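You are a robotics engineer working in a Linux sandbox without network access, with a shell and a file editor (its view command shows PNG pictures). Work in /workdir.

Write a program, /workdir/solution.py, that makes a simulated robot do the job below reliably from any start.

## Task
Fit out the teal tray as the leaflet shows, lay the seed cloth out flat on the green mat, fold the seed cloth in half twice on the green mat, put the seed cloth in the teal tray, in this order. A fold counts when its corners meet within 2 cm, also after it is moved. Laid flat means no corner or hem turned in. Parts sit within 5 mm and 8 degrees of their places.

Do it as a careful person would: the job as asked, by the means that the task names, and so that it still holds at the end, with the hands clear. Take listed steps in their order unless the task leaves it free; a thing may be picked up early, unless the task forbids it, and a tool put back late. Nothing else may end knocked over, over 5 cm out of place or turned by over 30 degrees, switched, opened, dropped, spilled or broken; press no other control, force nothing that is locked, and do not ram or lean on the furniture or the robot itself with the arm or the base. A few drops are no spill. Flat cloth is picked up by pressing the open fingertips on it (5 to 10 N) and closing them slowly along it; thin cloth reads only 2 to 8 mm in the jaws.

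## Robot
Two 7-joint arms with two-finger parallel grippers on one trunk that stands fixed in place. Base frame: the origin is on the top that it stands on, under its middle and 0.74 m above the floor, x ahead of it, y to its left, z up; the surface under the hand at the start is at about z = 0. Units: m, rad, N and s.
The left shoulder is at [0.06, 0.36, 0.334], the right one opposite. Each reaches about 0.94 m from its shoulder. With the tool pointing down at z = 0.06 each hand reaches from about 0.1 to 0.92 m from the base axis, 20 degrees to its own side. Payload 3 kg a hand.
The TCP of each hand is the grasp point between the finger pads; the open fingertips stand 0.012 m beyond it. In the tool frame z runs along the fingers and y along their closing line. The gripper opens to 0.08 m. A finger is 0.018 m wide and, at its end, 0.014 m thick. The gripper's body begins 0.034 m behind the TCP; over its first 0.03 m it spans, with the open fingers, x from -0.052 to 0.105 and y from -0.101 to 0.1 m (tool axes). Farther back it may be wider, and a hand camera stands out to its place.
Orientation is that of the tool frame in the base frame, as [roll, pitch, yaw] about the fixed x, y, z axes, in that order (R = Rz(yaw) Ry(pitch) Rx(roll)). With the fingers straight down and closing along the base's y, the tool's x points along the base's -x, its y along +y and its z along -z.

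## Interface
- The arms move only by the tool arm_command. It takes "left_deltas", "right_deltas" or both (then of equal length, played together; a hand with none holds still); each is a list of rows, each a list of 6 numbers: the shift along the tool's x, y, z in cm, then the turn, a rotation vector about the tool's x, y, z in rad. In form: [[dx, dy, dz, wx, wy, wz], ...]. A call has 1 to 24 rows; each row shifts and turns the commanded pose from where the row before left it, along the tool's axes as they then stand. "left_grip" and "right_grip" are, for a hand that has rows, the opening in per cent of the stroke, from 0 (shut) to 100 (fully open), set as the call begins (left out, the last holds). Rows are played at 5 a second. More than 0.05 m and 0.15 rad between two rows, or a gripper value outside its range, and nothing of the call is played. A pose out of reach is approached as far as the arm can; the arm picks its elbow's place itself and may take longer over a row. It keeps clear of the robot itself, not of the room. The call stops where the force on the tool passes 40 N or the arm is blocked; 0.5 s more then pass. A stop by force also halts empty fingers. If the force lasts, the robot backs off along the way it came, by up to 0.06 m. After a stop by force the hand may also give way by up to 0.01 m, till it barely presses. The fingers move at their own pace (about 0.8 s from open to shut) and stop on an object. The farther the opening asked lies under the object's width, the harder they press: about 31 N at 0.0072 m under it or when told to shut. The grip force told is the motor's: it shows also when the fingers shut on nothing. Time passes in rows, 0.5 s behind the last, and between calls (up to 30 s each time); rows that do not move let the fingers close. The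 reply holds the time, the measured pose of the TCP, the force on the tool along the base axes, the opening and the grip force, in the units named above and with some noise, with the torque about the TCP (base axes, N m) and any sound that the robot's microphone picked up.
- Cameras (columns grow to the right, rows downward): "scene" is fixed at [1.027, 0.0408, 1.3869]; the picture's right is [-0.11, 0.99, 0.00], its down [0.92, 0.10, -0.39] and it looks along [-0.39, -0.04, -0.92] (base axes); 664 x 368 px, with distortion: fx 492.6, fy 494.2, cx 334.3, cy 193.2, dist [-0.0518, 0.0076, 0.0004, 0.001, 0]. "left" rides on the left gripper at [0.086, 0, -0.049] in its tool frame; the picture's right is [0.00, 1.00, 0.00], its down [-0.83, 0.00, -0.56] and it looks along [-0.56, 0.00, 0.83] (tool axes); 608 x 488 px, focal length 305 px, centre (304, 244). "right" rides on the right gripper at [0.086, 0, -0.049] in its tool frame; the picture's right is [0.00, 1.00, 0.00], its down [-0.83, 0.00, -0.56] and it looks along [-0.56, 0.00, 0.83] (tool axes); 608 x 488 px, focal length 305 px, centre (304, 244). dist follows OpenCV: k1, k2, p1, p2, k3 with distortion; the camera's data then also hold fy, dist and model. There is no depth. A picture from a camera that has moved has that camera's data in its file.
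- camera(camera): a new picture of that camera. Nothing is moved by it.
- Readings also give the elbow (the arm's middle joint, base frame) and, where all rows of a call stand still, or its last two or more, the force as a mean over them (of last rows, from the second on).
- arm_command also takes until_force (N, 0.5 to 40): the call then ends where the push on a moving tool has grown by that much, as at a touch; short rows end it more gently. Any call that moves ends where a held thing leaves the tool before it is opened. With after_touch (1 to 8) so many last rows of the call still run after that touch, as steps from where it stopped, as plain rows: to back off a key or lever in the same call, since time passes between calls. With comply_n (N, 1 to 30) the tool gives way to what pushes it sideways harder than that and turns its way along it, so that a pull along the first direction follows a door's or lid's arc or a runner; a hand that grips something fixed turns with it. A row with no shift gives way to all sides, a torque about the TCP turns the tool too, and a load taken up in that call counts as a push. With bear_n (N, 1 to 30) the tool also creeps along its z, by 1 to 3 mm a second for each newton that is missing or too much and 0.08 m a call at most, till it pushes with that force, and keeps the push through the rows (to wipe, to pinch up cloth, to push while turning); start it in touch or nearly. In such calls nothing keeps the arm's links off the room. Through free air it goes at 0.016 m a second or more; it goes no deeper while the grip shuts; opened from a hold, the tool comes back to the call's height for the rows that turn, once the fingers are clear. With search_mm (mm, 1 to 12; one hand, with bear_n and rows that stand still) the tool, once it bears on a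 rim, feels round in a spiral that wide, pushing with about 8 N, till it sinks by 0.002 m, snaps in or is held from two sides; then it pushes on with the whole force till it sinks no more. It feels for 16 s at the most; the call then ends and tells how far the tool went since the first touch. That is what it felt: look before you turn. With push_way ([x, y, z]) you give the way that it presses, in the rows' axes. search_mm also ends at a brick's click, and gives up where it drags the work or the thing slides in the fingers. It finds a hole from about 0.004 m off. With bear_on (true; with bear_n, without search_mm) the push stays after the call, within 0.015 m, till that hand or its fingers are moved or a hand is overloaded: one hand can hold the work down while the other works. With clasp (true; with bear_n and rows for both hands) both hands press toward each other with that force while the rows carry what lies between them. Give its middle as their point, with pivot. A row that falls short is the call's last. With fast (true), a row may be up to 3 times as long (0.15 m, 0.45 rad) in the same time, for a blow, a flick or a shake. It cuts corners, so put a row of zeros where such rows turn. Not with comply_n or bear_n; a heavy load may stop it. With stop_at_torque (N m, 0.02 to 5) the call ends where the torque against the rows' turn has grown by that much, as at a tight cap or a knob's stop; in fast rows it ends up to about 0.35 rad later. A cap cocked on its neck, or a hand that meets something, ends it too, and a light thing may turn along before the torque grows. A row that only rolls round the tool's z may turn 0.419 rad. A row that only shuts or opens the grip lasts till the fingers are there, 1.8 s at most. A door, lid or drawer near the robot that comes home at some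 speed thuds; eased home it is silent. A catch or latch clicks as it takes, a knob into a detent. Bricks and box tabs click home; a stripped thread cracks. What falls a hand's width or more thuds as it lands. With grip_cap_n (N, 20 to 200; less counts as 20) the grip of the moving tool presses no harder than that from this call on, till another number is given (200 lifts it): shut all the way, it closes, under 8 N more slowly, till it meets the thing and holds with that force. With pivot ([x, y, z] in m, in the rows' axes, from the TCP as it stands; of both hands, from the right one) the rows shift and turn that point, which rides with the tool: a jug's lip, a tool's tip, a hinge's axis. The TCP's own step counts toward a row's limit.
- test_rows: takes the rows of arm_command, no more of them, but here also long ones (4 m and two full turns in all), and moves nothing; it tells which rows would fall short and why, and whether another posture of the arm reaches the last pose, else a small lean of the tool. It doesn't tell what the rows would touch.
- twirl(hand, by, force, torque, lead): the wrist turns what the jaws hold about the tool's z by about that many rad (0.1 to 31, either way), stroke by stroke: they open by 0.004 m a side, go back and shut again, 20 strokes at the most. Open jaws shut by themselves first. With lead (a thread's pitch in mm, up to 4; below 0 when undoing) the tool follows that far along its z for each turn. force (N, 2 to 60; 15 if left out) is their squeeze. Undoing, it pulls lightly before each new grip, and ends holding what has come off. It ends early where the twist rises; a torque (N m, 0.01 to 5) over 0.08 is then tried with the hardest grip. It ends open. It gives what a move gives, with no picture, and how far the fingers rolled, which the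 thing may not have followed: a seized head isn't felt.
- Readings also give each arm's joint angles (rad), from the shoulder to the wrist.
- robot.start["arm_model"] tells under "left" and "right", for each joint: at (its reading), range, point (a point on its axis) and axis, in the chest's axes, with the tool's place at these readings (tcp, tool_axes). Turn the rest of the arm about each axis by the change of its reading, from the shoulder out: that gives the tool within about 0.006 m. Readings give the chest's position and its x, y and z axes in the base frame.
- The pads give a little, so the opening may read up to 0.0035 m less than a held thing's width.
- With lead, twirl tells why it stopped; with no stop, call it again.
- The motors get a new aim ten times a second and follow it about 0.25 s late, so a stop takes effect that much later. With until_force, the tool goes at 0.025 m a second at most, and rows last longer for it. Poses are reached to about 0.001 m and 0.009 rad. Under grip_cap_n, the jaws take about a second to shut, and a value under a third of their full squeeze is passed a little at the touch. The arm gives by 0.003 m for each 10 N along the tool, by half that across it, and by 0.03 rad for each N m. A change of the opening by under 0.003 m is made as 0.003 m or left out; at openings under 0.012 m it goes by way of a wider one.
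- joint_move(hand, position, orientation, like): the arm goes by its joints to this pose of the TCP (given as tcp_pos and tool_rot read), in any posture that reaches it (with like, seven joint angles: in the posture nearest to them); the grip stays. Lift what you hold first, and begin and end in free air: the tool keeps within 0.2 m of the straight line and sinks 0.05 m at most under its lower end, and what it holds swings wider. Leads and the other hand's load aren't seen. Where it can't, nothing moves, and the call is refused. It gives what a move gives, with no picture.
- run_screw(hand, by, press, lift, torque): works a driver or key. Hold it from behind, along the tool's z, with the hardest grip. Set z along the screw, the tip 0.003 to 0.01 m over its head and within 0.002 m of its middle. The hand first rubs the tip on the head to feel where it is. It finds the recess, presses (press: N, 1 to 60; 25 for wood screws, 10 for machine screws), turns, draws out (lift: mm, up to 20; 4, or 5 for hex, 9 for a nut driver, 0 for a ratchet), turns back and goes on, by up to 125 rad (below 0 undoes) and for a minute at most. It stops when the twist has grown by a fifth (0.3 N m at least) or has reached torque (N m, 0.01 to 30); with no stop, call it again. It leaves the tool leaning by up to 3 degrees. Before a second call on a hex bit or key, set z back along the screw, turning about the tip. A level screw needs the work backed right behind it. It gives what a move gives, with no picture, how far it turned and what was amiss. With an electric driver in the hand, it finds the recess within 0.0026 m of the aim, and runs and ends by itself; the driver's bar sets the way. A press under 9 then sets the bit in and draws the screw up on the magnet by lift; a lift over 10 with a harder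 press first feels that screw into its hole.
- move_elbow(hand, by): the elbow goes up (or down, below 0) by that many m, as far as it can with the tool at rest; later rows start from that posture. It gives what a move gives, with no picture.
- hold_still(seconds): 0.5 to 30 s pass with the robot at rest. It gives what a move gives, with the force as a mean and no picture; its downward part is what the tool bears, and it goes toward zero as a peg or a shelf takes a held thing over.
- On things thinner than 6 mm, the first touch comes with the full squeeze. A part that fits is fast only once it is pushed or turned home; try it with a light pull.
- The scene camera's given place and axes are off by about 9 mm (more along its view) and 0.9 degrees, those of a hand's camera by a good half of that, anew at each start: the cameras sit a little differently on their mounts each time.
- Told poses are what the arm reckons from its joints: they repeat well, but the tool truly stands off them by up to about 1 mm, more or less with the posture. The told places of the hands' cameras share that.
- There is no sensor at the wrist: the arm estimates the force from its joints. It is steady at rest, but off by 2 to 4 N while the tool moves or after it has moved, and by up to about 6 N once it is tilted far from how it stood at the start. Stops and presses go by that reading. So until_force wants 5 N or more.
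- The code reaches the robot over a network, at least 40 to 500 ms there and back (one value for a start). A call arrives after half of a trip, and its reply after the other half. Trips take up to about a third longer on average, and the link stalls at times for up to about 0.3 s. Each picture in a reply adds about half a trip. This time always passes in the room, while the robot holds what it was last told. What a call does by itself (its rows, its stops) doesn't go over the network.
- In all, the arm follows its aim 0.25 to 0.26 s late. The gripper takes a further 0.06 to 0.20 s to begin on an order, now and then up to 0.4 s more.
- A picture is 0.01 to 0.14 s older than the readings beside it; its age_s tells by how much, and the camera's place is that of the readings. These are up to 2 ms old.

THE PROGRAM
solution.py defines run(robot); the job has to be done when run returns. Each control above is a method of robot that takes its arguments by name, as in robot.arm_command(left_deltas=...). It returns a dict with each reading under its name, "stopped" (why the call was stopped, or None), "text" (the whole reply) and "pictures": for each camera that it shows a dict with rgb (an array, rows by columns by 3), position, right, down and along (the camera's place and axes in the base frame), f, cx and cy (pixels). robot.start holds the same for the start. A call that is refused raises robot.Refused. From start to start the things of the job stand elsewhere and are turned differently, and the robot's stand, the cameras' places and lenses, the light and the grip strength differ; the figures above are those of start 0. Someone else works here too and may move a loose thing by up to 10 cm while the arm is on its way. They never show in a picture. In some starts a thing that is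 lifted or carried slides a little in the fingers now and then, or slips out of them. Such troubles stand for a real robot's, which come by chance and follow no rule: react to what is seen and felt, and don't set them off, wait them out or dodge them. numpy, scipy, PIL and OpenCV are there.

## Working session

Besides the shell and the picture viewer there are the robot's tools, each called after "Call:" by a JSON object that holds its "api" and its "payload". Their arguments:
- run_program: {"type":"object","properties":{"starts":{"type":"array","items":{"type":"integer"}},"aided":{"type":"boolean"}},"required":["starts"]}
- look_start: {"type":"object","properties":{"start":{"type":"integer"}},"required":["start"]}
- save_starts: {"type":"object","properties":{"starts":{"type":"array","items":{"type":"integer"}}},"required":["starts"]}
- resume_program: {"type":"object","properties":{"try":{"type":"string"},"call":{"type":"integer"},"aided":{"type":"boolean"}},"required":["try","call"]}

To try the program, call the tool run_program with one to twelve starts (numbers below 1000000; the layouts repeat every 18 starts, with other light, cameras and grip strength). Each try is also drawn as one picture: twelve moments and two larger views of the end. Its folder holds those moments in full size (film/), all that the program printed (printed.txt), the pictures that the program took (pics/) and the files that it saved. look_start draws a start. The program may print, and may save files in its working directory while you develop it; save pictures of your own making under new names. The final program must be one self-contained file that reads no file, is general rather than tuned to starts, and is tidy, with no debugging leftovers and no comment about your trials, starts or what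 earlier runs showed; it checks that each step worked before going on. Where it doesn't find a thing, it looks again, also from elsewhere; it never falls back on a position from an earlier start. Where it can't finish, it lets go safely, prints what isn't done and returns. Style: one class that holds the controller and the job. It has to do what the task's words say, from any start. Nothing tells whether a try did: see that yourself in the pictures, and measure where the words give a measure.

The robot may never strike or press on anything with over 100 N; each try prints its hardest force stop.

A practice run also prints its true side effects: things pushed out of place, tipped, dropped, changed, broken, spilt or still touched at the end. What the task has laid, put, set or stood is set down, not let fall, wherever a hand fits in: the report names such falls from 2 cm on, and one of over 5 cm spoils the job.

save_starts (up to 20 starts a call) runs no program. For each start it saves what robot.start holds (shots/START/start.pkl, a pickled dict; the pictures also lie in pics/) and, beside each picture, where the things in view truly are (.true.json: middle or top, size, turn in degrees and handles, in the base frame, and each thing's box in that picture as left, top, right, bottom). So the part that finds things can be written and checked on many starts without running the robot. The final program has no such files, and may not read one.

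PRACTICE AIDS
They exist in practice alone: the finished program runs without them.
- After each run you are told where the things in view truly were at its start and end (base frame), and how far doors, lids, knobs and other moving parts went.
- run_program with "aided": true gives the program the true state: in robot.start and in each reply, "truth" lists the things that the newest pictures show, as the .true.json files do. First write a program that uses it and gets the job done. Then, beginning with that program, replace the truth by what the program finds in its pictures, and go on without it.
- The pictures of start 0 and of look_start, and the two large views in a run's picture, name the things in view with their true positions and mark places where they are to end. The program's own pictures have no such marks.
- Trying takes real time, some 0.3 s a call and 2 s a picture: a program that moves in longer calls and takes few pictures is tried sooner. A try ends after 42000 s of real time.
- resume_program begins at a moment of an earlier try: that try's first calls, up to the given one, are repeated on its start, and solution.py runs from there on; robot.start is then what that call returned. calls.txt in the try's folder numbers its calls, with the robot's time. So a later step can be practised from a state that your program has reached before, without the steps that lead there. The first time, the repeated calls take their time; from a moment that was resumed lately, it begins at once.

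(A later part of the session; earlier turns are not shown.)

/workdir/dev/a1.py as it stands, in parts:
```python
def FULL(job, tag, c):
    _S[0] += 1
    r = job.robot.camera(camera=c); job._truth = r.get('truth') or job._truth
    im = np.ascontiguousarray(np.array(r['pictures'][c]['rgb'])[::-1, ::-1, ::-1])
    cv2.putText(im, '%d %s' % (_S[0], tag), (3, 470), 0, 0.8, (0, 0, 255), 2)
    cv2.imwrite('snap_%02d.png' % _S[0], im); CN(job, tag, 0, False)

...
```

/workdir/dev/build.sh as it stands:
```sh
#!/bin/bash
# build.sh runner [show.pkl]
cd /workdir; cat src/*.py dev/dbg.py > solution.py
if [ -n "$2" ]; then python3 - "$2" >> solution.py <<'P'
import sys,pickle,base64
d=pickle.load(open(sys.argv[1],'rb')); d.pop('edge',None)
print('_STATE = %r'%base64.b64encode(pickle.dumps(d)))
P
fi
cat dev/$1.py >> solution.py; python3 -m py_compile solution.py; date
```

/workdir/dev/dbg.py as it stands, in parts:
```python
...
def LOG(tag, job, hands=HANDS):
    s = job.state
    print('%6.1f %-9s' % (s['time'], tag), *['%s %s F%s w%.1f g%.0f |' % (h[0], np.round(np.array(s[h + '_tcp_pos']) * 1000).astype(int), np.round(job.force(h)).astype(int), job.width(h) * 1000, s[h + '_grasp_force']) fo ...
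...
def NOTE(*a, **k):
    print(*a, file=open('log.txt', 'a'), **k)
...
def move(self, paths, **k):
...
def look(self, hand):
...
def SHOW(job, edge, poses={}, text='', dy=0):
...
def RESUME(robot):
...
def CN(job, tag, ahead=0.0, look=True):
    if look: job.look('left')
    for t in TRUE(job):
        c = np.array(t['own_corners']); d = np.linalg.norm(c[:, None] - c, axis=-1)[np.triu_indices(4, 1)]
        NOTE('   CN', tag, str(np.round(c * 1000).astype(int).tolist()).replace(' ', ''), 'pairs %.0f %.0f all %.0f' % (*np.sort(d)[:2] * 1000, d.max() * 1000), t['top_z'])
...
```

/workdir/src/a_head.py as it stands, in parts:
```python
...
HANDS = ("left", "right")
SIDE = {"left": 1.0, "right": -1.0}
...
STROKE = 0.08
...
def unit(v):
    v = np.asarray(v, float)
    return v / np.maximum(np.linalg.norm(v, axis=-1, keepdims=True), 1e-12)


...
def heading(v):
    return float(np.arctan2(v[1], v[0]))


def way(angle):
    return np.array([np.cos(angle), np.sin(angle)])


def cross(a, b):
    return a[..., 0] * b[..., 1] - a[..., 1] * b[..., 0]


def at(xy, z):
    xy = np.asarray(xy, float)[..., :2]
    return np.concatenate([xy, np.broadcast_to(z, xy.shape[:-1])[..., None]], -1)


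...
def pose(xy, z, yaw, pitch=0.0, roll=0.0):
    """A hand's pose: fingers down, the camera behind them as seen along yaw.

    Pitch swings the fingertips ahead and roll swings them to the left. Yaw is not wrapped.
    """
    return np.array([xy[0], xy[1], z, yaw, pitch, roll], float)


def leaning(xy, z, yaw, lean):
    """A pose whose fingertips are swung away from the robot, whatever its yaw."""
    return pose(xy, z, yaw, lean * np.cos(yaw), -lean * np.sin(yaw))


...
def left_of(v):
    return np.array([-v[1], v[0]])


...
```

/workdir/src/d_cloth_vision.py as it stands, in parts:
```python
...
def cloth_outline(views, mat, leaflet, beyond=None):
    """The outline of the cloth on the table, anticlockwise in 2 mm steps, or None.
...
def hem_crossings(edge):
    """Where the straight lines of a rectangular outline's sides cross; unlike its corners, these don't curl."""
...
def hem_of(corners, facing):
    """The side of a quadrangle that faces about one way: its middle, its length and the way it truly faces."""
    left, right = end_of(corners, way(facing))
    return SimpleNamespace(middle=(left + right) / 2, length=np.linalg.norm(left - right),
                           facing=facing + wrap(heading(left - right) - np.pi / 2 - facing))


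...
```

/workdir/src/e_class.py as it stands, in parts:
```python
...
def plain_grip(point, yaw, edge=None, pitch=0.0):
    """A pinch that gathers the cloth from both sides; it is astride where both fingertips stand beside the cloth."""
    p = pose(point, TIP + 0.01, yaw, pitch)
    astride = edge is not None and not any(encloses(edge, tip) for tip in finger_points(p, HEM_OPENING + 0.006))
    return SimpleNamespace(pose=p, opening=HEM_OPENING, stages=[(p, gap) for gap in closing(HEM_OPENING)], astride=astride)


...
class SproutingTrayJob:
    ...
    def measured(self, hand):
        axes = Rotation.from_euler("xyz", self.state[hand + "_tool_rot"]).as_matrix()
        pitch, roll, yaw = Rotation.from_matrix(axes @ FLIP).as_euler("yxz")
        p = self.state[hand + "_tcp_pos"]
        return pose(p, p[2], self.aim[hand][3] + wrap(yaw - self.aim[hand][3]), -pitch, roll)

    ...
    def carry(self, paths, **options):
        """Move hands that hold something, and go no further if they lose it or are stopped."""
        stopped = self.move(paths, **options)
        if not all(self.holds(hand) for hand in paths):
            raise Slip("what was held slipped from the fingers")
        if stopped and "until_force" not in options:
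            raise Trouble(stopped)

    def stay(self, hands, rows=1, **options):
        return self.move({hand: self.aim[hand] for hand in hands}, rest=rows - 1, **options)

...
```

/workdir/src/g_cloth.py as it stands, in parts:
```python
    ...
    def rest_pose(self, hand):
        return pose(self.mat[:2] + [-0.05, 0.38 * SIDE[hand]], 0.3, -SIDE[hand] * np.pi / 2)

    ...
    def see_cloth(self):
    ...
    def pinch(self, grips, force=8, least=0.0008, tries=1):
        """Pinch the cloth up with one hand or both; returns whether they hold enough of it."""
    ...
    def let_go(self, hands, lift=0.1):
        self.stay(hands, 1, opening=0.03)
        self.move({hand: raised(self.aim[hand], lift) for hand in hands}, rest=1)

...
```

View /workdir/v/a.png

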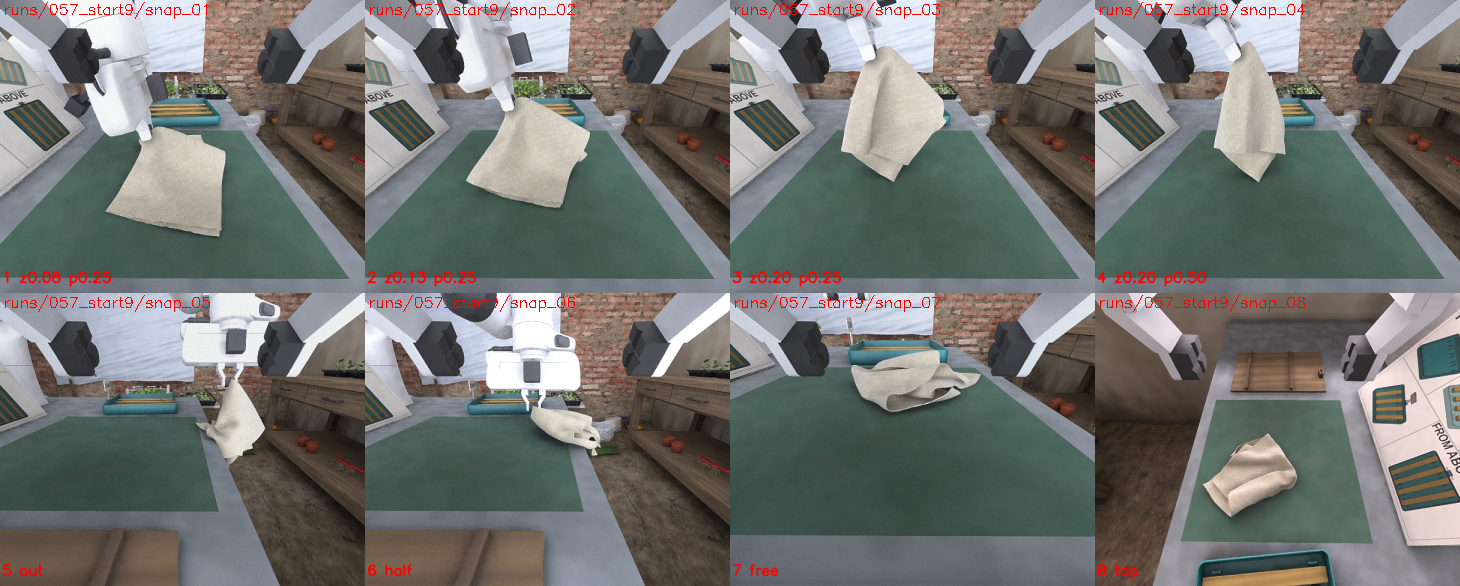

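```bash
cd /workdir && cat > dev/fold2.py <<'E'

def fold_again(job, edge, pre=False, H=0.09, snaps=True):
    c = hem_crossings(edge)
    sp, op = hem_of(c, np.pi), hem_of(c, 0.0); t = heading(op.middle - sp.middle); u = way(t)
    R, F = sp.middle + 0.009 * u, op.middle - 0.02 * u
    length = np.linalg.norm(op.middle - R); m = job.mat[:2]; P = 0.15
    grips = {'left': plain_grip(R, t, None, P)}
    if pre: grips['right'] = plain_grip(F, t + np.pi, None, P)
    if not job.pinch(grips, tries=3): return False
    CN(job, 'pinched2')
    hover = pose(F, H + 0.03, t + np.pi, P)
    if pre:
        job.carry({'left': pose(R, H, t, 0.3), 'right': pose(F, H - 0.01, t + np.pi, P)}, step=0.015, rest=1)
        job.stay(['right'], 1, opening=0.07)
        job.move({'right': hover}, rest=1)
    else:
        job.carry({'left': pose(R, H, t, 0.3)}, step=0.015, rest=1)
        job.move({'right': [pose(F - 0.15 * left_of(u), 0.2, t + np.pi, P), hover]}, opening=STROKE, rest=1)
    v = job.look('right'); CN(job, 'mid', 0, False)
    e = cloth_outline([v], job.mat, job.leaflet)
    near = e[(np.abs(cross(u, e - R)) < 0.03) & (cross(np.roll(e, -2, 0) - np.roll(e, 2, 0), u) < 0)]
    foot = at(near[np.argmin(near @ u)], 0.002)
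    ray = np.linspace(foot, v.place, 300); A = job.measured('left')[:3] + [0, 0, 0.008]
    crest = ray[np.argmin(np.abs(np.linalg.norm(ray - A, axis=1) - length))]
    NOTE('   crest', np.round(crest * 1000), 'aside %.0f' % (1000 * cross(u, crest[:2] - R)))
    if snaps: FULL(job, 'hover', 'right')
    d = unit(crest - A); T = crest - 0.018 * d - [0, 0, 0.008]
    job.move({'right': pose(T, T[2], t + np.pi, P)}, step=0.015, rest=1)
    if snaps: FULL(job, 'astride', 'right')
    for o in (0.05, 0.03, 0.015, 0.0): job.stay(['right'], 1, opening=o)
    LOG('shut', job)
    span = np.linalg.norm((job.measured('left') - job.measured('right'))[:3])
    def line(mid, z, turn, lean=0.0):
        out = {}
        for h in HANDS:
            p = leaning(mid - SIDE[h] * span / 2 * way(turn), z, turn + np.pi * (h == 'right'), lean); p[4] += P; out[h] = p
        return out
    def through(*stops):
        L = [line(*s) for s in stops]; return {h: [l[h] for l in L] for h in HANDS}
    M = R + span / 2 * u; Q = -np.pi / 2
    job.carry(through((M, 0.12, t), (M, 0.19, t)), step=0.015, rest=1); CN(job, 'up')
    job.carry(through(*[(M + k * (m + [0.12, 0] - M), 0.19, t + k * (Q - t)) for k in np.linspace(0, 1, 9)[1:]]), step=0.02)
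    job.carry(through((m + [0.25, 0], 0.19, Q, 0.3), (m + [0.25, 0], 0.11, Q, 0.3)), step=0.02, rest=2); CN(job, 'out')
    job.carry(through((m + [0.2, 0], 0.075, Q, 0.3), (m + [0.02, 0], 0.035, Q), (m + [-0.035, 0], 0.024, Q)), step=0.015); CN(job, 'laid'); LOG('laid', job)
    job.let_go(HANDS)
    return True
E
cat dev/fold2.py > dev/a1.py; cat >> dev/a1.py <<'E'

def run(robot):
    job = RESUME(robot)
    try:
        fold_again(job, job.see_cloth())
        edge = job.see_cloth(); SHOW(job, edge); FULL(job, 'FOLDED', 'left')
        job.move({'left': job.rest_pose('left'), 'right': pose(job.mat[:2] + [0.03, -0.09], 0.07, np.pi / 2, 0.3)}); FULL(job, 'free', 'right')
    except Trouble as e:
        NOTE('TROUBLE', e)
E
dev/build.sh a1 runs/055_start9/show_09.pkl
```

```text
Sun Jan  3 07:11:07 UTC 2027
```

```bash
cd /workdir && ls . src dev && cat dev/build.sh && cat dev/fold2.py && cat dev/a1.py
```

```text
.:
__pycache__
dev
pics
runs
shots
solution.py
src
start0
v

dev:
a1.py
a2.py
base.py
build.sh
cal006.pkl
dbg.py
ed.py
fold2.py
last.sh
mont.py
old
r_all.py
r_cloth.py
r_flat.py
r_parts.py
r_pinch.py
see.sh
sum.sh
t_cal.py
t_cl.py
t_edge.py
t_f1.py
t_f2.py
t_f3.py
t_find.py
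t_force.py
t_gap.py
t_hand.py
t_label.py
t_off.py
t_pair.py
t_parts.py
t_pass.py
t_pk.py
t_pk2.py
t_pk3.py
t_size.py
tools.py

src:
a_head.py
b_vision.py
c_parts_vision.py
d_cloth_vision.py
e_class.py
f_parts.py
g_cloth.py
h_job.py
#!/bin/bash
# build.sh runner [show.pkl]
cd /workdir; cat src/*.py dev/dbg.py > solution.py
if [ -n "$2" ]; then python3 - "$2" >> solution.py <<'P'
import sys,pickle,base64
d=pickle.load(open(sys.argv[1],'rb')); d.pop('edge',None)
print('_STATE = %r'%base64.b64encode(pickle.dumps(d)))
P
fi
cat dev/$1.py >> solution.py; python3 -m py_compile solution.py; date

def fold_again(job, edge, pre=False, H=0.09, snaps=True):
    c = hem_crossings(edge)
    sp, op = hem_of(c, np.pi), hem_of(c, 0.0); t = heading(op.middle - sp.middle); u = way(t)
    R, F = sp.middle + 0.009 * u, op.middle - 0.02 * u
    length = np.linalg.norm(op.middle - R); m = job.mat[:2]; P = 0.15
    grips = {'left': plain_grip(R, t, None, P)}
    if pre: grips['right'] = plain_grip(F, t + np.pi, None, P)
    if not job.pinch(grips, tries=3): return False
    CN(job, 'pinched2')
    hover = pose(F, H + 0.03, t + np.pi, P)
    if pre:
        job.carry({'left': pose(R, H, t, 0.3), 'right': pose(F, H - 0.01, t + np.pi, P)}, step=0.015, rest=1)
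        job.stay(['right'], 1, opening=0.07)
        job.move({'right': hover}, rest=1)
    else:
        job.carry({'left': pose(R, H, t, 0.3)}, step=0.015, rest=1)
        job.move({'right': [pose(F - 0.15 * left_of(u), 0.2, t + np.pi, P), hover]}, opening=STROKE, rest=1)
    v = job.look('right'); CN(job, 'mid', 0, False)
    e = cloth_outline([v], job.mat, job.leaflet)
    near = e[(np.abs(cross(u, e - R)) < 0.03) & (cross(np.roll(e, -2, 0) - np.roll(e, 2, 0), u) < 0)]
    foot = at(near[np.argmin(near @ u)], 0.002)
    ray = np.linspace(foot, v.place, 300); A = job.measured('left')[:3] + [0, 0, 0.008]
    crest = ray[np.argmin(np.abs(np.linalg.norm(ray - A, axis=1) - length))]
    NOTE('   crest', np.round(crest * 1000), 'aside %.0f' % (1000 * cross(u, crest[:2] - R)))
    if snaps: FULL(job, 'hover', 'right')
    d = unit(crest - A); T = crest - 0.018 * d - [0, 0, 0.008]
    job.move({'right': pose(T, T[2], t + np.pi, P)}, step=0.015, rest=1)
    if snaps: FULL(job, 'astride', 'right')
    for o in (0.05, 0.03, 0.015, 0.0): job.stay(['right'], 1, opening=o)
    LOG('shut', job)
    span = np.linalg.norm((job.measured('left') - job.measured('right'))[:3])
    def line(mid, z, turn, lean=0.0):
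        out = {}
        for h in HANDS:
            p = leaning(mid - SIDE[h] * span / 2 * way(turn), z, turn + np.pi * (h == 'right'), lean); p[4] += P; out[h] = p
        return out
    def through(*stops):
        L = [line(*s) for s in stops]; return {h: [l[h] for l in L] for h in HANDS}
    M = R + span / 2 * u; Q = -np.pi / 2
    job.carry(through((M, 0.12, t), (M, 0.19, t)), step=0.015, rest=1); CN(job, 'up')
    job.carry(through(*[(M + k * (m + [0.12, 0] - M), 0.19, t + k * (Q - t)) for k in np.linspace(0, 1, 9)[1:]]), step=0.02)
    job.carry(through((m + [0.25, 0], 0.19, Q, 0.3), (m + [0.25, 0], 0.11, Q, 0.3)), step=0.02, rest=2); CN(job, 'out')
    job.carry(through((m + [0.2, 0], 0.075, Q, 0.3), (m + [0.02, 0], 0.035, Q), (m + [-0.035, 0], 0.024, Q)), step=0.015); CN(job, 'laid'); LOG('laid', job)
    job.let_go(HANDS)
    return True

def fold_again(job, edge, pre=False, H=0.09, snaps=True):
    c = hem_crossings(edge)
    sp, op = hem_of(c, np.pi), hem_of(c, 0.0); t = heading(op.middle - sp.middle); u = way(t)
    R, F = sp.middle + 0.009 * u, op.middle - 0.02 * u
    length = np.linalg.norm(op.middle - R); m = job.mat[:2]; P = 0.15
    grips = {'left': plain_grip(R, t, None, P)}
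    if pre: grips['right'] = plain_grip(F, t + np.pi, None, P)
    if not job.pinch(grips, tries=3): return False
    CN(job, 'pinched2')
    hover = pose(F, H + 0.03, t + np.pi, P)
    if pre:
        job.carry({'left': pose(R, H, t, 0.3), 'right': pose(F, H - 0.01, t + np.pi, P)}, step=0.015, rest=1)
        job.stay(['right'], 1, opening=0.07)
        job.move({'right': hover}, rest=1)
    else:
        job.carry({'left': pose(R, H, t, 0.3)}, step=0.015, rest=1)
        job.move({'right': [pose(F - 0.15 * left_of(u), 0.2, t + np.pi, P), hover]}, opening=STROKE, rest=1)
    v = job.look('right'); CN(job, 'mid', 0, False)
    e = cloth_outline([v], job.mat, job.leaflet)
    near = e[(np.abs(cross(u, e - R)) < 0.03) & (cross(np.roll(e, -2, 0) - np.roll(e, 2, 0), u) < 0)]
    foot = at(near[np.argmin(near @ u)], 0.002)
    ray = np.linspace(foot, v.place, 300); A = job.measured('left')[:3] + [0, 0, 0.008]
    crest = ray[np.argmin(np.abs(np.linalg.norm(ray - A, axis=1) - length))]
    NOTE('   crest', np.round(crest * 1000), 'aside %.0f' % (1000 * cross(u, crest[:2] - R)))
    if snaps: FULL(job, 'hover', 'right')
    d = unit(crest - A); T = crest - 0.018 * d - [0, 0, 0.008]
    job.move({'right': pose(T, T[2], t + np.pi, P)}, step=0.015, rest=1)
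    if snaps: FULL(job, 'astride', 'right')
    for o in (0.05, 0.03, 0.015, 0.0): job.stay(['right'], 1, opening=o)
    LOG('shut', job)
    span = np.linalg.norm((job.measured('left') - job.measured('right'))[:3])
    def line(mid, z, turn, lean=0.0):
        out = {}
        for h in HANDS:
            p = leaning(mid - SIDE[h] * span / 2 * way(turn), z, turn + np.pi * (h == 'right'), lean); p[4] += P; out[h] = p
        return out
    def through(*stops):
        L = [line(*s) for s in stops]; return {h: [l[h] for l in L] for h in HANDS}
    M = R + span / 2 * u; Q = -np.pi / 2
    job.carry(through((M, 0.12, t), (M, 0.19, t)), step=0.015, rest=1); CN(job, 'up')
    job.carry(through(*[(M + k * (m + [0.12, 0] - M), 0.19, t + k * (Q - t)) for k in np.linspace(0, 1, 9)[1:]]), step=0.02)
    job.carry(through((m + [0.25, 0], 0.19, Q, 0.3), (m + [0.25, 0], 0.11, Q, 0.3)), step=0.02, rest=2); CN(job, 'out')
    job.carry(through((m + [0.2, 0], 0.075, Q, 0.3), (m + [0.02, 0], 0.035, Q), (m + [-0.035, 0], 0.024, Q)), step=0.015); CN(job, 'laid'); LOG('laid', job)
    job.let_go(HANDS)
    return True

def run(robot):
    job = RESUME(robot)
    try:
        fold_again(job, job.see_cloth())
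        edge = job.see_cloth(); SHOW(job, edge); FULL(job, 'FOLDED', 'left')
        job.move({'left': job.rest_pose('left'), 'right': pose(job.mat[:2] + [0.03, -0.09], 0.07, np.pi / 2, 0.3)}); FULL(job, 'free', 'right')
    except Trouble as e:
        NOTE('TROUBLE', e)
```

```bash
cd /workdir && cat src/g_cloth.py
```

```text
    # ------------------------------------------------------------ handling the cloth

    def watch_pose(self, hand):
        return camera_pose(self.mat[:2] + [0.0, 0.2 * SIDE[hand]], 0.41, -SIDE[hand] * np.pi / 2, -0.05)

    def rest_pose(self, hand):
        return pose(self.mat[:2] + [-0.05, 0.38 * SIDE[hand]], 0.3, -SIDE[hand] * np.pi / 2)

    def apart(self, hand, p=None):
        """A pose above a low one, and to the hand's own side of it: the way on which two hands pass each other."""
        p = self.aim[hand] if p is None else p
        return pose(p[:2] + [0.0, 0.1 * SIDE[hand]], 0.22, *p[3:]) if p[2] < 0.2 else p

    def see_cloth(self):
        self.move({hand: [self.apart(hand), self.watch_pose(hand)] for hand in HANDS}, opening=STROKE)
        views = [self.look(hand) for hand in HANDS]
        self.unwind()
        self.leaflet = locate_leaflet(views, self.mat) or self.leaflet
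        edge = cloth_outline(views, self.mat, self.leaflet)
        if edge is None:
            raise Trouble("the cloth was not found")
        return edge

    def can_press(self, hand, p, opening):
        on_table = np.abs(p[1] - self.mat[1]) < 0.2 and p[0] < self.mat[0] + 0.2
        return (on_table and in_reach(hand, p) and np.linalg.norm(p[:2] - shoulder(hand)) > STIFF_RANGE
                and self.room_at(p, opening) > 0.003)

    def can_pinch(self, grips):
        """Whether both hands can make their pinches at once."""
        gap = min(gap_between(*(grips[hand].stages[k][0] for hand in HANDS)) for k in (0, -1))
        return gap > 0.015 and all(self.can_press(hand, grip.pose, grip.opening) for hand, grip in grips.items())

    def grips_at(self, hand, edge, tip):
        """The ways in which a hand can pinch a tip of the cloth, each with a cost."""
        grips = []
        for sign in (1, -1):
            near, hem, far = edge[(tip.index + sign * np.array([4, 10, 22])) % len(edge)]
            inward = sign * left_of(unit(far - near))
            width = chord(edge, hem, inward)
            for yaw in heading(far - near) + np.pi * np.arange(-2, 3):
                grips.append((0.0, hem_grip(hem, inward, yaw) if width > 0.03 else
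                              plain_grip(hem + inward * width / 2, yaw, edge)))
        for yaw in heading(tip.inward) + np.pi * np.arange(-2, 3):
            grips.append((0.5 * (tip.angle > 75), plain_grip(tip.point + 0.022 * tip.inward, yaw, edge)))
        return [(cost + sum(0.6 for p in self.misses if np.linalg.norm((p - grip.pose)[:4] * [1, 1, 0, 0.03]) < 0.012), grip)
                for cost, grip in grips if self.can_press(hand, grip.pose, grip.opening)]

    def press(self, poses, force):
        """Bring the fingertips down from just above their poses until they press on the cloth."""
        self.move(poses, step=0.013)
        self.stay(poses, 6, bear_n=force)
        LOG('pressed', self)

    def gather(self, grips, force):
        """Press the open fingertips on the cloth, close them slowly along it and lift a little."""
        pressing = {hand: grip for hand, grip in grips.items() if not grip.astride}
        for hand in grips.keys() - pressing.keys():
            self.lower(hand, raised(grips[hand].pose, -0.0088), 0.008)
            self.stay([hand], 1, opening=0.0)
        if pressing:
            self.press({hand: grip.pose for hand, grip in pressing.items()}, force)
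        for stage in zip(*(grip.stages[1:] for grip in pressing.values())):
            if self.move({hand: pose(p, self.aim[hand][2], *p[3:]) for hand, (p, _) in zip(pressing, stage)}, step=0.0112, rest=1,
                         bear_n=force, **{hand + "_grip": 100 * gap / STROKE for hand, (_, gap) in zip(pressing, stage)}):
                break
        LOG('pinch', self)
        self.move({hand: raised(self.aim[hand], 0.015) for hand in grips}, opening=0.0, rest=1)
        LOG('lifted', self)

    def pinch(self, grips, force=8, least=0.0008, tries=1):
        """Pinch the cloth up with one hand or both; returns whether they hold enough of it."""
        self.move({hand: [self.apart(hand, grips[hand].pose), raised(grips[hand].pose, 0.12)] if hand in grips
                   else [self.rest_pose(hand)] * 2 for hand in HANDS})
        missed = grips
        for _ in range(tries):
            self.move({hand: raised(grip.pose, 0.025) for hand, grip in missed.items()}, rest=1,
                      **{hand + "_grip": 100 * grip.opening / STROKE for hand, grip in missed.items()})
            self.gather(missed, force)
            missed = {hand: grip for hand, grip in grips.items() if self.width(hand) < least}
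            if not missed:
                return True
        self.misses += [grip.pose for grip in missed.values()]
        self.let_go(grips)
        return False

    def let_go(self, hands, lift=0.1):
        self.stay(hands, 1, opening=0.03)
        self.move({hand: raised(self.aim[hand], lift) for hand in hands}, rest=1)

    def sweep(self, hem, outward):
        """Smooth a hem out to a point: one finger pins the cloth while the opening jaws slide the other over it."""
        options = [(abs(yaw - self.aim[hand][3]) + 8 * np.linalg.norm(hem - self.aim[hand][:2]), hand, stroke_to(hem, outward, yaw))
                   for hand in HANDS for yaw in heading(outward) + np.pi * np.arange(-2.5, 3)]
        options = [(cost, hand, stroke) for cost, hand, stroke in options if all(self.can_press(hand, *stage) for stage in stroke)]
        if not options:
            NOTE('   no sweep', hem, outward)
            return
        _, hand, stroke = min(options, key=lambda option: option[0])
        start = stroke[0][0]
        self.rise([OTHER[hand]])
        self.move({OTHER[hand]: self.rest_pose(OTHER[hand])})
        self.move({hand: [pose(self.aim[hand], max(self.aim[hand][2], 0.12), *self.aim[hand][3:]), raised(start, 0.1), raised(start, 0.035)]}, opening=0.0)
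        self.press({hand: raised(start, 0.009)}, 6)
        for p, opening in stroke[1:]:
            self.move({hand: pose(p, self.aim[hand][2], *p[3:])}, step=0.0135, rest=1, opening=opening, bear_n=6)
        LOG('swept', self, [hand])
        self.move({hand: raised(self.aim[hand], 0.04)}, rest=1)

    # ------------------------------------------------------------ laying the cloth flat

    def choose_tip(self, edge):
        """The grip for one hand on the tip that sticks out most."""
        options = [(cost - 12 * np.linalg.norm(tip.point - edge.mean(0)) - 4 * tip.point[0] + 0.01 * tip.angle
                    + 0.4 * (way(grip.pose[3]) @ tip.inward < 0) + 0.1 * abs(grip.pose[3] + SIDE[hand] * 2.3)
                    - 6 * SIDE[hand] * self.mat[1], hand, grip)
                   for tip in cloth_tips(edge) for hand in HANDS for cost, grip in self.grips_at(hand, edge, tip)]
        if not options:
            raise Trouble("no part of the cloth can be reached")
        _, hand, grip = min(options, key=lambda option: option[0])
        return {hand: grip}

    def choose_pair(self, edge, held):
        """The grips for both hands on the most promising two tips, or None."""
        pairs = [(pair_worth(edge, a, b, held), a, b) for a, b in combinations(cloth_tips(edge), 2)]
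        best, choice = 0.25, None
        for worth, a, b in sorted(pairs, key=lambda pair: -pair[0]):
            for on_left, on_right in ((a, b), (b, a)) if worth > best else ():
                swing = wrap(np.pi / 2 - heading(on_left.point - on_right.point))
                for (cost_l, left), (cost_r, right) in product(self.grips_at("left", edge, on_left),
                                                               self.grips_at("right", edge, on_right)):
                    askew = abs(left.pose[3] + swing + np.pi / 2) + abs(right.pose[3] + swing - np.pi / 2)
                    score = worth - 0.3 * (cost_l + cost_r) - 0.07 * askew - 0.03 * abs(swing)
                    if score > best and abs(swing) < 2.0 and self.can_pinch({"left": left, "right": right}):
                        best, choice = score, {"left": left, "right": right}
        return choice

    def whole_hem(self, shape):
        """The grips for both hands near the ends of a straight hem of full length, or None."""
        options = []
        for k, order, insets in product(range(4), (1, -1), product((0.02, 0.035, 0.05, 0.065), repeat=2)):
            along, length = unit(shape.sides[k]), shape.lengths[k]
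            swing = wrap(np.pi / 2 - heading(order * along))
            askew = np.abs(unit(shape.sides[[k - 1, (k + 1) % 4]]) @ along).sum()
            if abs(length - CLOTH) < 0.018 and shape.dents[k][0] < 0.02 and askew < 0.45 and abs(swing) < 2.0:
                grips = {hand: hem_grip(shape.corners[k] + (length / 2 + order * SIDE[hand] * (length / 2 - inset)) * along,
                                        left_of(along), -swing - SIDE[hand] * np.pi / 2) for hand, inset in zip(HANDS, insets)}
                options.append((askew + 0.2 * abs(swing) + 5 * sum(insets), grips))
        return next((grips for _, grips in sorted(options, key=lambda option: option[0]) if self.can_pinch(grips)), None)

    def trail(self, hand):
        """Let the cloth hang from one hand, and trail it across the mat; returns where it was let go."""
        side, mat = SIDE[hand], self.mat[:2]
        yaw = -side * 2.6
        self.move({OTHER[hand]: self.rest_pose(OTHER[hand])})
        start, end = mat + [0.18, 0.16 * side], mat + [-0.08, -0.15 * side]
        self.carry({hand: [raised(self.aim[hand], 0.04), pose(mat, 0.3, yaw), leaning(start, 0.43, yaw, 0.25)]}, rest=3)
        self.carry({hand: [pose(end + 0.15 * (start - end), 0.05, yaw), pose(end, 0.028, -side * np.pi)]}, step=0.03)
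        self.let_go([hand])
        return [end]

    def spread(self):
        """Let the cloth hang taut between both hands, and draw it on to the mat; returns where it was let go.

        It is drawn in over the table's edge, which keeps the trailing hem from tucking under.
        """
        left, right = self.aim["left"], self.aim["right"]
        middle, span = (left[:2] + right[:2]) / 2, np.linalg.norm(left[:2] - right[:2])
        start = heading(left - right)
        swing = wrap(np.pi / 2 - start)
        askew = {hand: np.clip(self.aim[hand][3] + swing + SIDE[hand] * np.pi / 2, -1.5, 1.5) for hand in HANDS}

        def line(ahead, z, width, share, lean=0.0):
            return {hand: leaning(self.mat[:2] + [ahead, SIDE[hand] * width / 2], z,
                                  share * askew[hand] - SIDE[hand] * np.pi / 2, lean) for hand in HANDS}

        share = next((k for k in (1.0, 0.7, 0.4) if gap_between(*line(0.0, 0.4, span, k).values()) > 0.03), 0.0)
        top = line(0.03, 0.38, span, share)
        self.carry({hand: [pose(middle + k * (self.mat[:2] + [0.03, 0.0] - middle) + SIDE[hand] * span / 2 * way(start + k * swing),
                                0.03 + 0.35 * k ** 0.7, self.aim[hand][3] + k * (top[hand][3] - self.aim[hand][3]))
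                           for k in (0.03, 0.25, 0.5, 0.75, 1.0)] for hand in HANDS})
        LOG('up', self)
        self.carry(line(0.03, 0.38, 1.4 * CLOTH, share), step=0.01, until_force=5)
        LOG('stretched', self)
        span = min(self.aim["left"][1] - self.aim["right"][1] - 0.005, CLOTH + 0.015)
        ends = product(np.arange(-0.105 if span < CLOTH else -0.045, -0.04, 0.005), (0.0, -0.15, -0.3))
        end, lean = next(((ahead, lean) for ahead, lean in ends
                          if min(map(self.room_at, line(ahead, 0.018, span, share, lean).values())) > 0.008), (-0.04, 0.0))
        self.carry(line(0.25, 0.34, span, share, 0.35), step=0.025, rest=2)
        self.carry({hand: [line(ahead, z, span, share, tilt)[hand]
                           for ahead, z, tilt in ((0.25, 0.24, 0.35), (0.2, 0.17, 0.35), (end + 0.06, 0.045, 0.0))]
                    for hand in HANDS}, step=0.025)
        self.carry(line(end, 0.018, span, share, lean), step=0.015)
        LOG('laid', self)
        held = [self.aim[hand][:2] for hand in HANDS]
        self.let_go(HANDS, 0.13)
        return held

    def smooth(self, edge):
        """Sweep out the rolled hems and corners of an open cloth, as long as that helps; returns its outline after that."""
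        tried, areas = [], []
        for _ in range(SWEEPS):
            shape = shape_of(edge)
            areas.append(shape.area)
            flaws = [(hem, outward) for hem, outward in flaws_of(shape)
                     if not any(np.linalg.norm(hem - old) < 0.06 and outward @ old_way > 0.9 for old, old_way in tried)]
            if not flaws or not is_open(shape) or lies_flat(shape) or (len(areas) > 4 and areas[-1] < areas[-5] + 0.01):
                break
            SHOW(self, edge, {'left': stroke_to(*flaws[0], heading(flaws[0][1]) + np.pi / 2)[-1][0]}, 'sweep')
            tried.append(flaws[0])
            self.sweep(*flaws[0])
            edge = self.see_cloth()
        return edge

    def lay_flat(self):
        """Open the cloth out pass by pass; returns its outline once it lies flat."""
        held, areas = [], []
        for _ in range(PASSES):
            edge = self.smooth(self.see_cloth())
            shape = shape_of(edge)
            if lies_flat(shape):
                SHOW(self, edge, {}, 'FLAT')
                return edge
            areas.append(shape.area)
            stuck = len(areas) > 7 or (len(areas) > 3 and max(areas[-4:]) < min(0.65, areas[-4] + 0.05))
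            grips = self.whole_hem(shape) if shape.area > 0.7 and not stuck and not self.misses else None
            grips = grips or (self.choose_pair(edge, held) if shape.area > 0.19 and not stuck else None)
            grips = grips or self.choose_tip(edge)
            SHOW(self, edge, {h: g.pose for h, g in grips.items()})
            if not self.pinch(grips):
                continue
            self.misses = []
            try:
                held = self.spread() if len(grips) == 2 else self.trail(*grips)
            except Slip:
                LOG('slip', self)
                held = self.recover_cloth()
            if len(held) < 2:
                areas = []
        raise Trouble("the cloth would not lie flat")

    def recover_cloth(self):
        """After a slip, trail the cloth out with a hand that still holds it."""
        holding = sorted((hand for hand in HANDS if self.holds(hand) and self.width(hand) < 0.02), key=self.width)
        if holding:
            self.stay([hand for hand in HANDS if hand != holding[0]], 1, opening=STROKE)
            try:
                return self.trail(holding[0])
            except Slip:
                pass
        self.let_go(HANDS)
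        return []

    # ------------------------------------------------------------ folding the cloth

    def fold_once(self, edge):
        """Lift the cloth by both ends of its middle line till the halves hang together, and draw it on to the mat.

        Returns whether the hands got hold of it.
        """
        corners = hem_crossings(edge)
        left, right = (hem_of(corners, SIDE[hand] * np.pi / 2).middle for hand in HANDS)
        middle, line = (left + right) / 2, heading(left - right)
        reach = (edge[np.abs(cross(way(line), edge - middle)) < 0.015] - middle) @ way(line)
        middle, span = middle + (reach.max() + reach.min()) / 2 * way(line), np.ptp(reach) - 0.04

        def through(*stops):
            return {hand: [leaning(self.mat[:2] + [ahead, SIDE[hand] * span / 2], z, -SIDE[hand] * np.pi / 2, lean)
                           for ahead, z, lean in stops] for hand in HANDS}

        grips = {hand: plain_grip(middle + SIDE[hand] * span / 2 * way(line), line - np.pi * (hand == "left")) for hand in HANDS}
        SHOW(self, edge, {h: g.pose for h, g in grips.items()}, 'fold')
        if not self.can_pinch(grips):
            raise Trouble("the cloth lies out of reach for the first fold")
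        if not self.pinch(grips, tries=3):
            return False
        CN(self, 'pinched')
        self.carry({hand: raised(self.aim[hand], 0.06) for hand in HANDS}, step=0.015)
        self.carry(through((0.12, 0.2, 0.0), (0.25, 0.19, 0.3), (0.25, 0.11, 0.3)), step=0.02, rest=2)
        CN(self, 'up')
        self.carry(through((0.2, 0.075, 0.3), (0.02, 0.035, 0.0), (-0.035, 0.022, 0.0)), step=0.015)
        CN(self, 'laid')
        self.let_go(HANDS)
        return True

    def fold_again(self, edge):
        """Take the left end of the folded cloth by its middle, lay it on the right end and smooth it out.

        Returns whether the hand got hold of both layers.
        """
        hand = "left"
        corners = four_corners(edge)
        near = hem_of(corners, np.pi / 2)
        half = np.linalg.norm(near.middle - hem_of(corners, -np.pi / 2).middle) / 2

        def over(hem, facing, inside, z):
            return pose(hem.middle - inside * way(facing) - FOLD_ASIDE * left_of(way(facing)), TIP + z, facing - np.pi / 2)

        start = over(near, near.facing, 0.0, 0.0)
        grip = hem_grip(start[:2], -way(near.facing), start[3], thickness=0.0016)
        SHOW(self, edge, {hand: grip.pose}, 'fold')
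        if not self.can_press(hand, grip.pose, grip.opening):
            raise Trouble("the cloth lies out of reach for the second fold")
        if not self.pinch({hand: grip}, least=TWO_LAYERS):
            self.sweep(start[:2], way(near.facing))
            return False
        CN(self, 'pinched')
        flap = half - HEM_DEPTH
        self.carry({hand: [over(near, near.facing, half - (flap - 0.004) * np.cos(a), 0.85 * flap * np.sin(a) + 0.005)
                           for a in np.radians((30, 60, 90, 112, 135))]}, step=0.02, rest=1)
        outward = -way(near.facing)
        rest = cloth_outline([self.look(hand)], self.mat, self.leaflet, (self.aim[hand][:2] + 0.035 * outward, outward))
        if rest is None:
            raise Trouble("the cloth's other end was not seen")
        far = hem_of(four_corners(rest), near.facing - np.pi)
        NOTE('   far', np.round(far.middle * 1000), round(far.facing, 3), round(far.length, 3), 'near', np.round(near.middle * 1000), round(near.facing, 3))
        CN(self, 'over', 0, False)
        self.carry({hand: [over(far, far.facing + np.pi, -HEM_DEPTH - short, z) for short, z in ((0.017, 0.04), (0.002, 0.008))]},
                   step=0.012, rest=1)
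        LOG('laid', self); CN(self, 'laid')
        self.let_go([hand], 0.04)
        CN(self, 'open')
        for aside in (FOLD_ASIDE, 0.025 - far.length / 2, far.length / 2 - 0.022):
            self.sweep(far.middle + aside * left_of(way(far.facing)), way(far.facing))
            CN(self, 'swept')
        return True

    def fold(self, edge):
        """Fold the flat cloth twice; returns its outline."""
        for folds, make in ((1, self.fold_once), (2, self.fold_again)):
            for _ in range(GIVE_UP):
                made = make(edge)
                edge = self.see_cloth()
                CN(self, 'FOLDED' if made else 'MISSED', 0, False)
                if made:
                    break
            if not is_folded(edge, folds):
                SHOW(self, edge, {}, 'BAD')
                raise Trouble("a fold did not come out square")
        SHOW(self, edge, {}, 'stack')
        CORNERVIEW(self, 'right', edge, 0.0)
        return edge

    # ------------------------------------------------------------ putting the cloth in the tray

    def stow(self):
        """Take the folded cloth by its spine, which faces the tray, and draw it in over the rim."""
        hand = "left"
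        for _ in range(GIVE_UP):
            self.see_tray(hand)
            edge = self.see_cloth()
            spine = hem_of(four_corners(edge), np.pi / 2)
            outward = way(spine.facing)
            near = edge[np.abs(cross(outward, edge - spine.middle)) < 0.015] - spine.middle
            grip = hem_grip(spine.middle + (near @ outward).max() * outward, -outward, spine.facing - np.pi / 2,
                            SPINE_DEPTH, SPINE_OPENING, 0.004, 0.009)
            if self.can_press(hand, grip.pose, grip.opening) and self.pinch({hand: grip}, 10):
                break
        else:
            raise Trouble("the folded cloth could not be picked up")
        CN(self, 'spine'); SNAP(self, 'spine', [hand])

        def in_tray(across, z):
            return beside(self.tray, (0.008, across), TIP + z)

        start = shifted(raised(self.aim[hand], 0.03), 0.03 * outward)
        self.carry({hand: [start, in_tray(-0.16, 0.055)]}, step=0.015)
        CN(self, 'turned')
        self.carry({hand: [in_tray(-0.08, 0.055)]}, step=0.015, rest=1)
        self.tray_stayed(hand)
        self.carry({hand: [in_tray(-0.02, 0.048), in_tray(0.027, 0.027)]}, step=0.015)
        LOG('stowed', self); CN(self, 'stowed'); SNAP(self, 'stowed', [hand])
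        self.move({hand: in_tray(0.057, 0.027)}, step=0.008, opening=SPINE_OPENING, rest=1)
        CN(self, 'opened'); SNAP(self, 'opened', [hand])
        self.move({hand: raised(self.aim[hand], 0.14)})
        edge = self.see_cloth_in_tray()
        CN(self, 'END', 0, False); self._views = self._views[-1:] * 2; SHOW(self, edge, {}, 'end', 0.25)
        if edge is None or np.abs((edge - self.tray[:2]) @ turned(self.tray[3])[:2, :2]).max() > TRAY[0] / 2 - 0.008:
            raise Trouble("the cloth does not lie within the tray")
        NOTE('   in tray', is_folded(edge, 2))
        CORNERVIEW(self, 'left', edge, 0.016)

    def see_cloth_in_tray(self):
        """The outline of what lies of the cloth over the tray, or None."""
        self.move({"left": self.aim["left"]}, opening=STROKE)
        self.see_tray("left")
        self.travel("left", camera_pose(beside(self.tray, (0.0, 0.02), 0.0), 0.3, self.tray[3] - np.pi / 2, -0.3))
        return outline_in_tray(self.look("left"), self.tray)

    def unfold(self):
        """Take the cloth by its top layer, wherever it lies, and trail it out on the mat."""
        if any(0.0008 < self.width(hand) < 0.02 for hand in HANDS) and self.recover_cloth():
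            return
        for attempt in range(GIVE_UP):
            edge = self.see_cloth_in_tray()
            if edge is not None and area_of(edge) > 0.012:
                seat = min(SLOTS[1:3], key=lambda slot: abs(slot + 0.026 - cross(way(self.tray[3]), edge.mean(0) - self.tray[:2])))
                hand, place = "left", beside(self.tray, (0.04 - 0.02 * attempt, seat), 0.0)
                grip = plain_grip(place, self.tray[3] - np.pi / 2)
                grip.pose[2] += TRAY_FLOOR + LATH[2] + 0.006
            else:
                edge = self.see_cloth()
                corner = edge[np.argmax(edge @ way(-np.pi / 4))]
                hand, place = "right", corner + (0.04 + 0.015 * attempt) * unit(edge.mean(0) - corner)
                grip = plain_grip(place, np.pi / 2)
                if not self.can_press(hand, grip.pose, grip.opening):
                    return
            if self.pinch({hand: grip}):
                self.move({hand: raised(self.aim[hand], 0.2)}, step=0.025)
                self.recover_cloth()
                return
```

Call:
{"api": "resume_program", "payload": {"try": "055_start9", "call": 395, "aided": true}}

```text
start 9: the program ran to its end; ended at 726 s after 43 calls; force stops 0; side effects: none; picture: runs/058_start9/film.png
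truly, at the start (base frame, m): teal tray middle [0.514, 0.329, 0.016], turned 95.0 degrees; bamboo lath middle [0.581, -0.47, 0.011], turned -138.0 degrees; bamboo lath middle [0.539, -0.342, 0.022], turned 90.0 degrees; bamboo lath middle [0.539, -0.288, 0.022], turned 90.0 degrees; bamboo lath middle [0.509, -0.213, 0.016], turned 76.0 degrees; white seed label middle [0.37, -0.286, 0.049], turned 90.0 degrees; seed cloth middle [0.452, -0.017, 0.021], its own corners [[0.558, -0.043, 0.018], [0.473, -0.025, 0.001], [0.359, -0.014, 0.001], [0.484, -0.042, 0.034]], 17% lying open; green mat top [0.51, 0.005, 0.0], turned 90.0 degrees; teal tray top [0.521, 0.33, 0.016], turned 95.0 degrees; parts board middle [0.509, -0.315, 0.014], turned 90.0 degrees; leaflet middle [0.163, -0.013, 0.133], turned 91.0 degrees
truly, at the end (base frame, m): teal tray middle [0.514, 0.329, 0.016], turned 95.0 degrees; bamboo lath middle [0.528, 0.253, 0.01], turned -85.0 degrees; bamboo lath middle [0.524, 0.304, 0.01], turned 95.0 degrees; bamboo lath middle [0.518, 0.356, 0.01], turned 95.0 degrees; bamboo lath middle [0.511, 0.407, 0.01], turned 96.0 degrees; white seed label middle [0.399, 0.318, 0.053], turned 94.0 degrees; seed cloth middle [0.514, -0.001, 0.008], its own corners [[0.468, -0.081, 0.005], [0.591, -0.079, 0.001], [0.601, -0.079, 0.008], [0.482, -0.078, 0.003]], 26% lying open; green mat top [0.51, 0.005, 0.0], turned 90.0 degrees; teal tray top [0.521, 0.33, 0.016], turned 95.0 degrees; parts board middle [0.509, -0.315, 0.014], turned 90.0 degrees; leaflet middle [0.163, -0.013, 0.133], turned 91.0 degrees
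```

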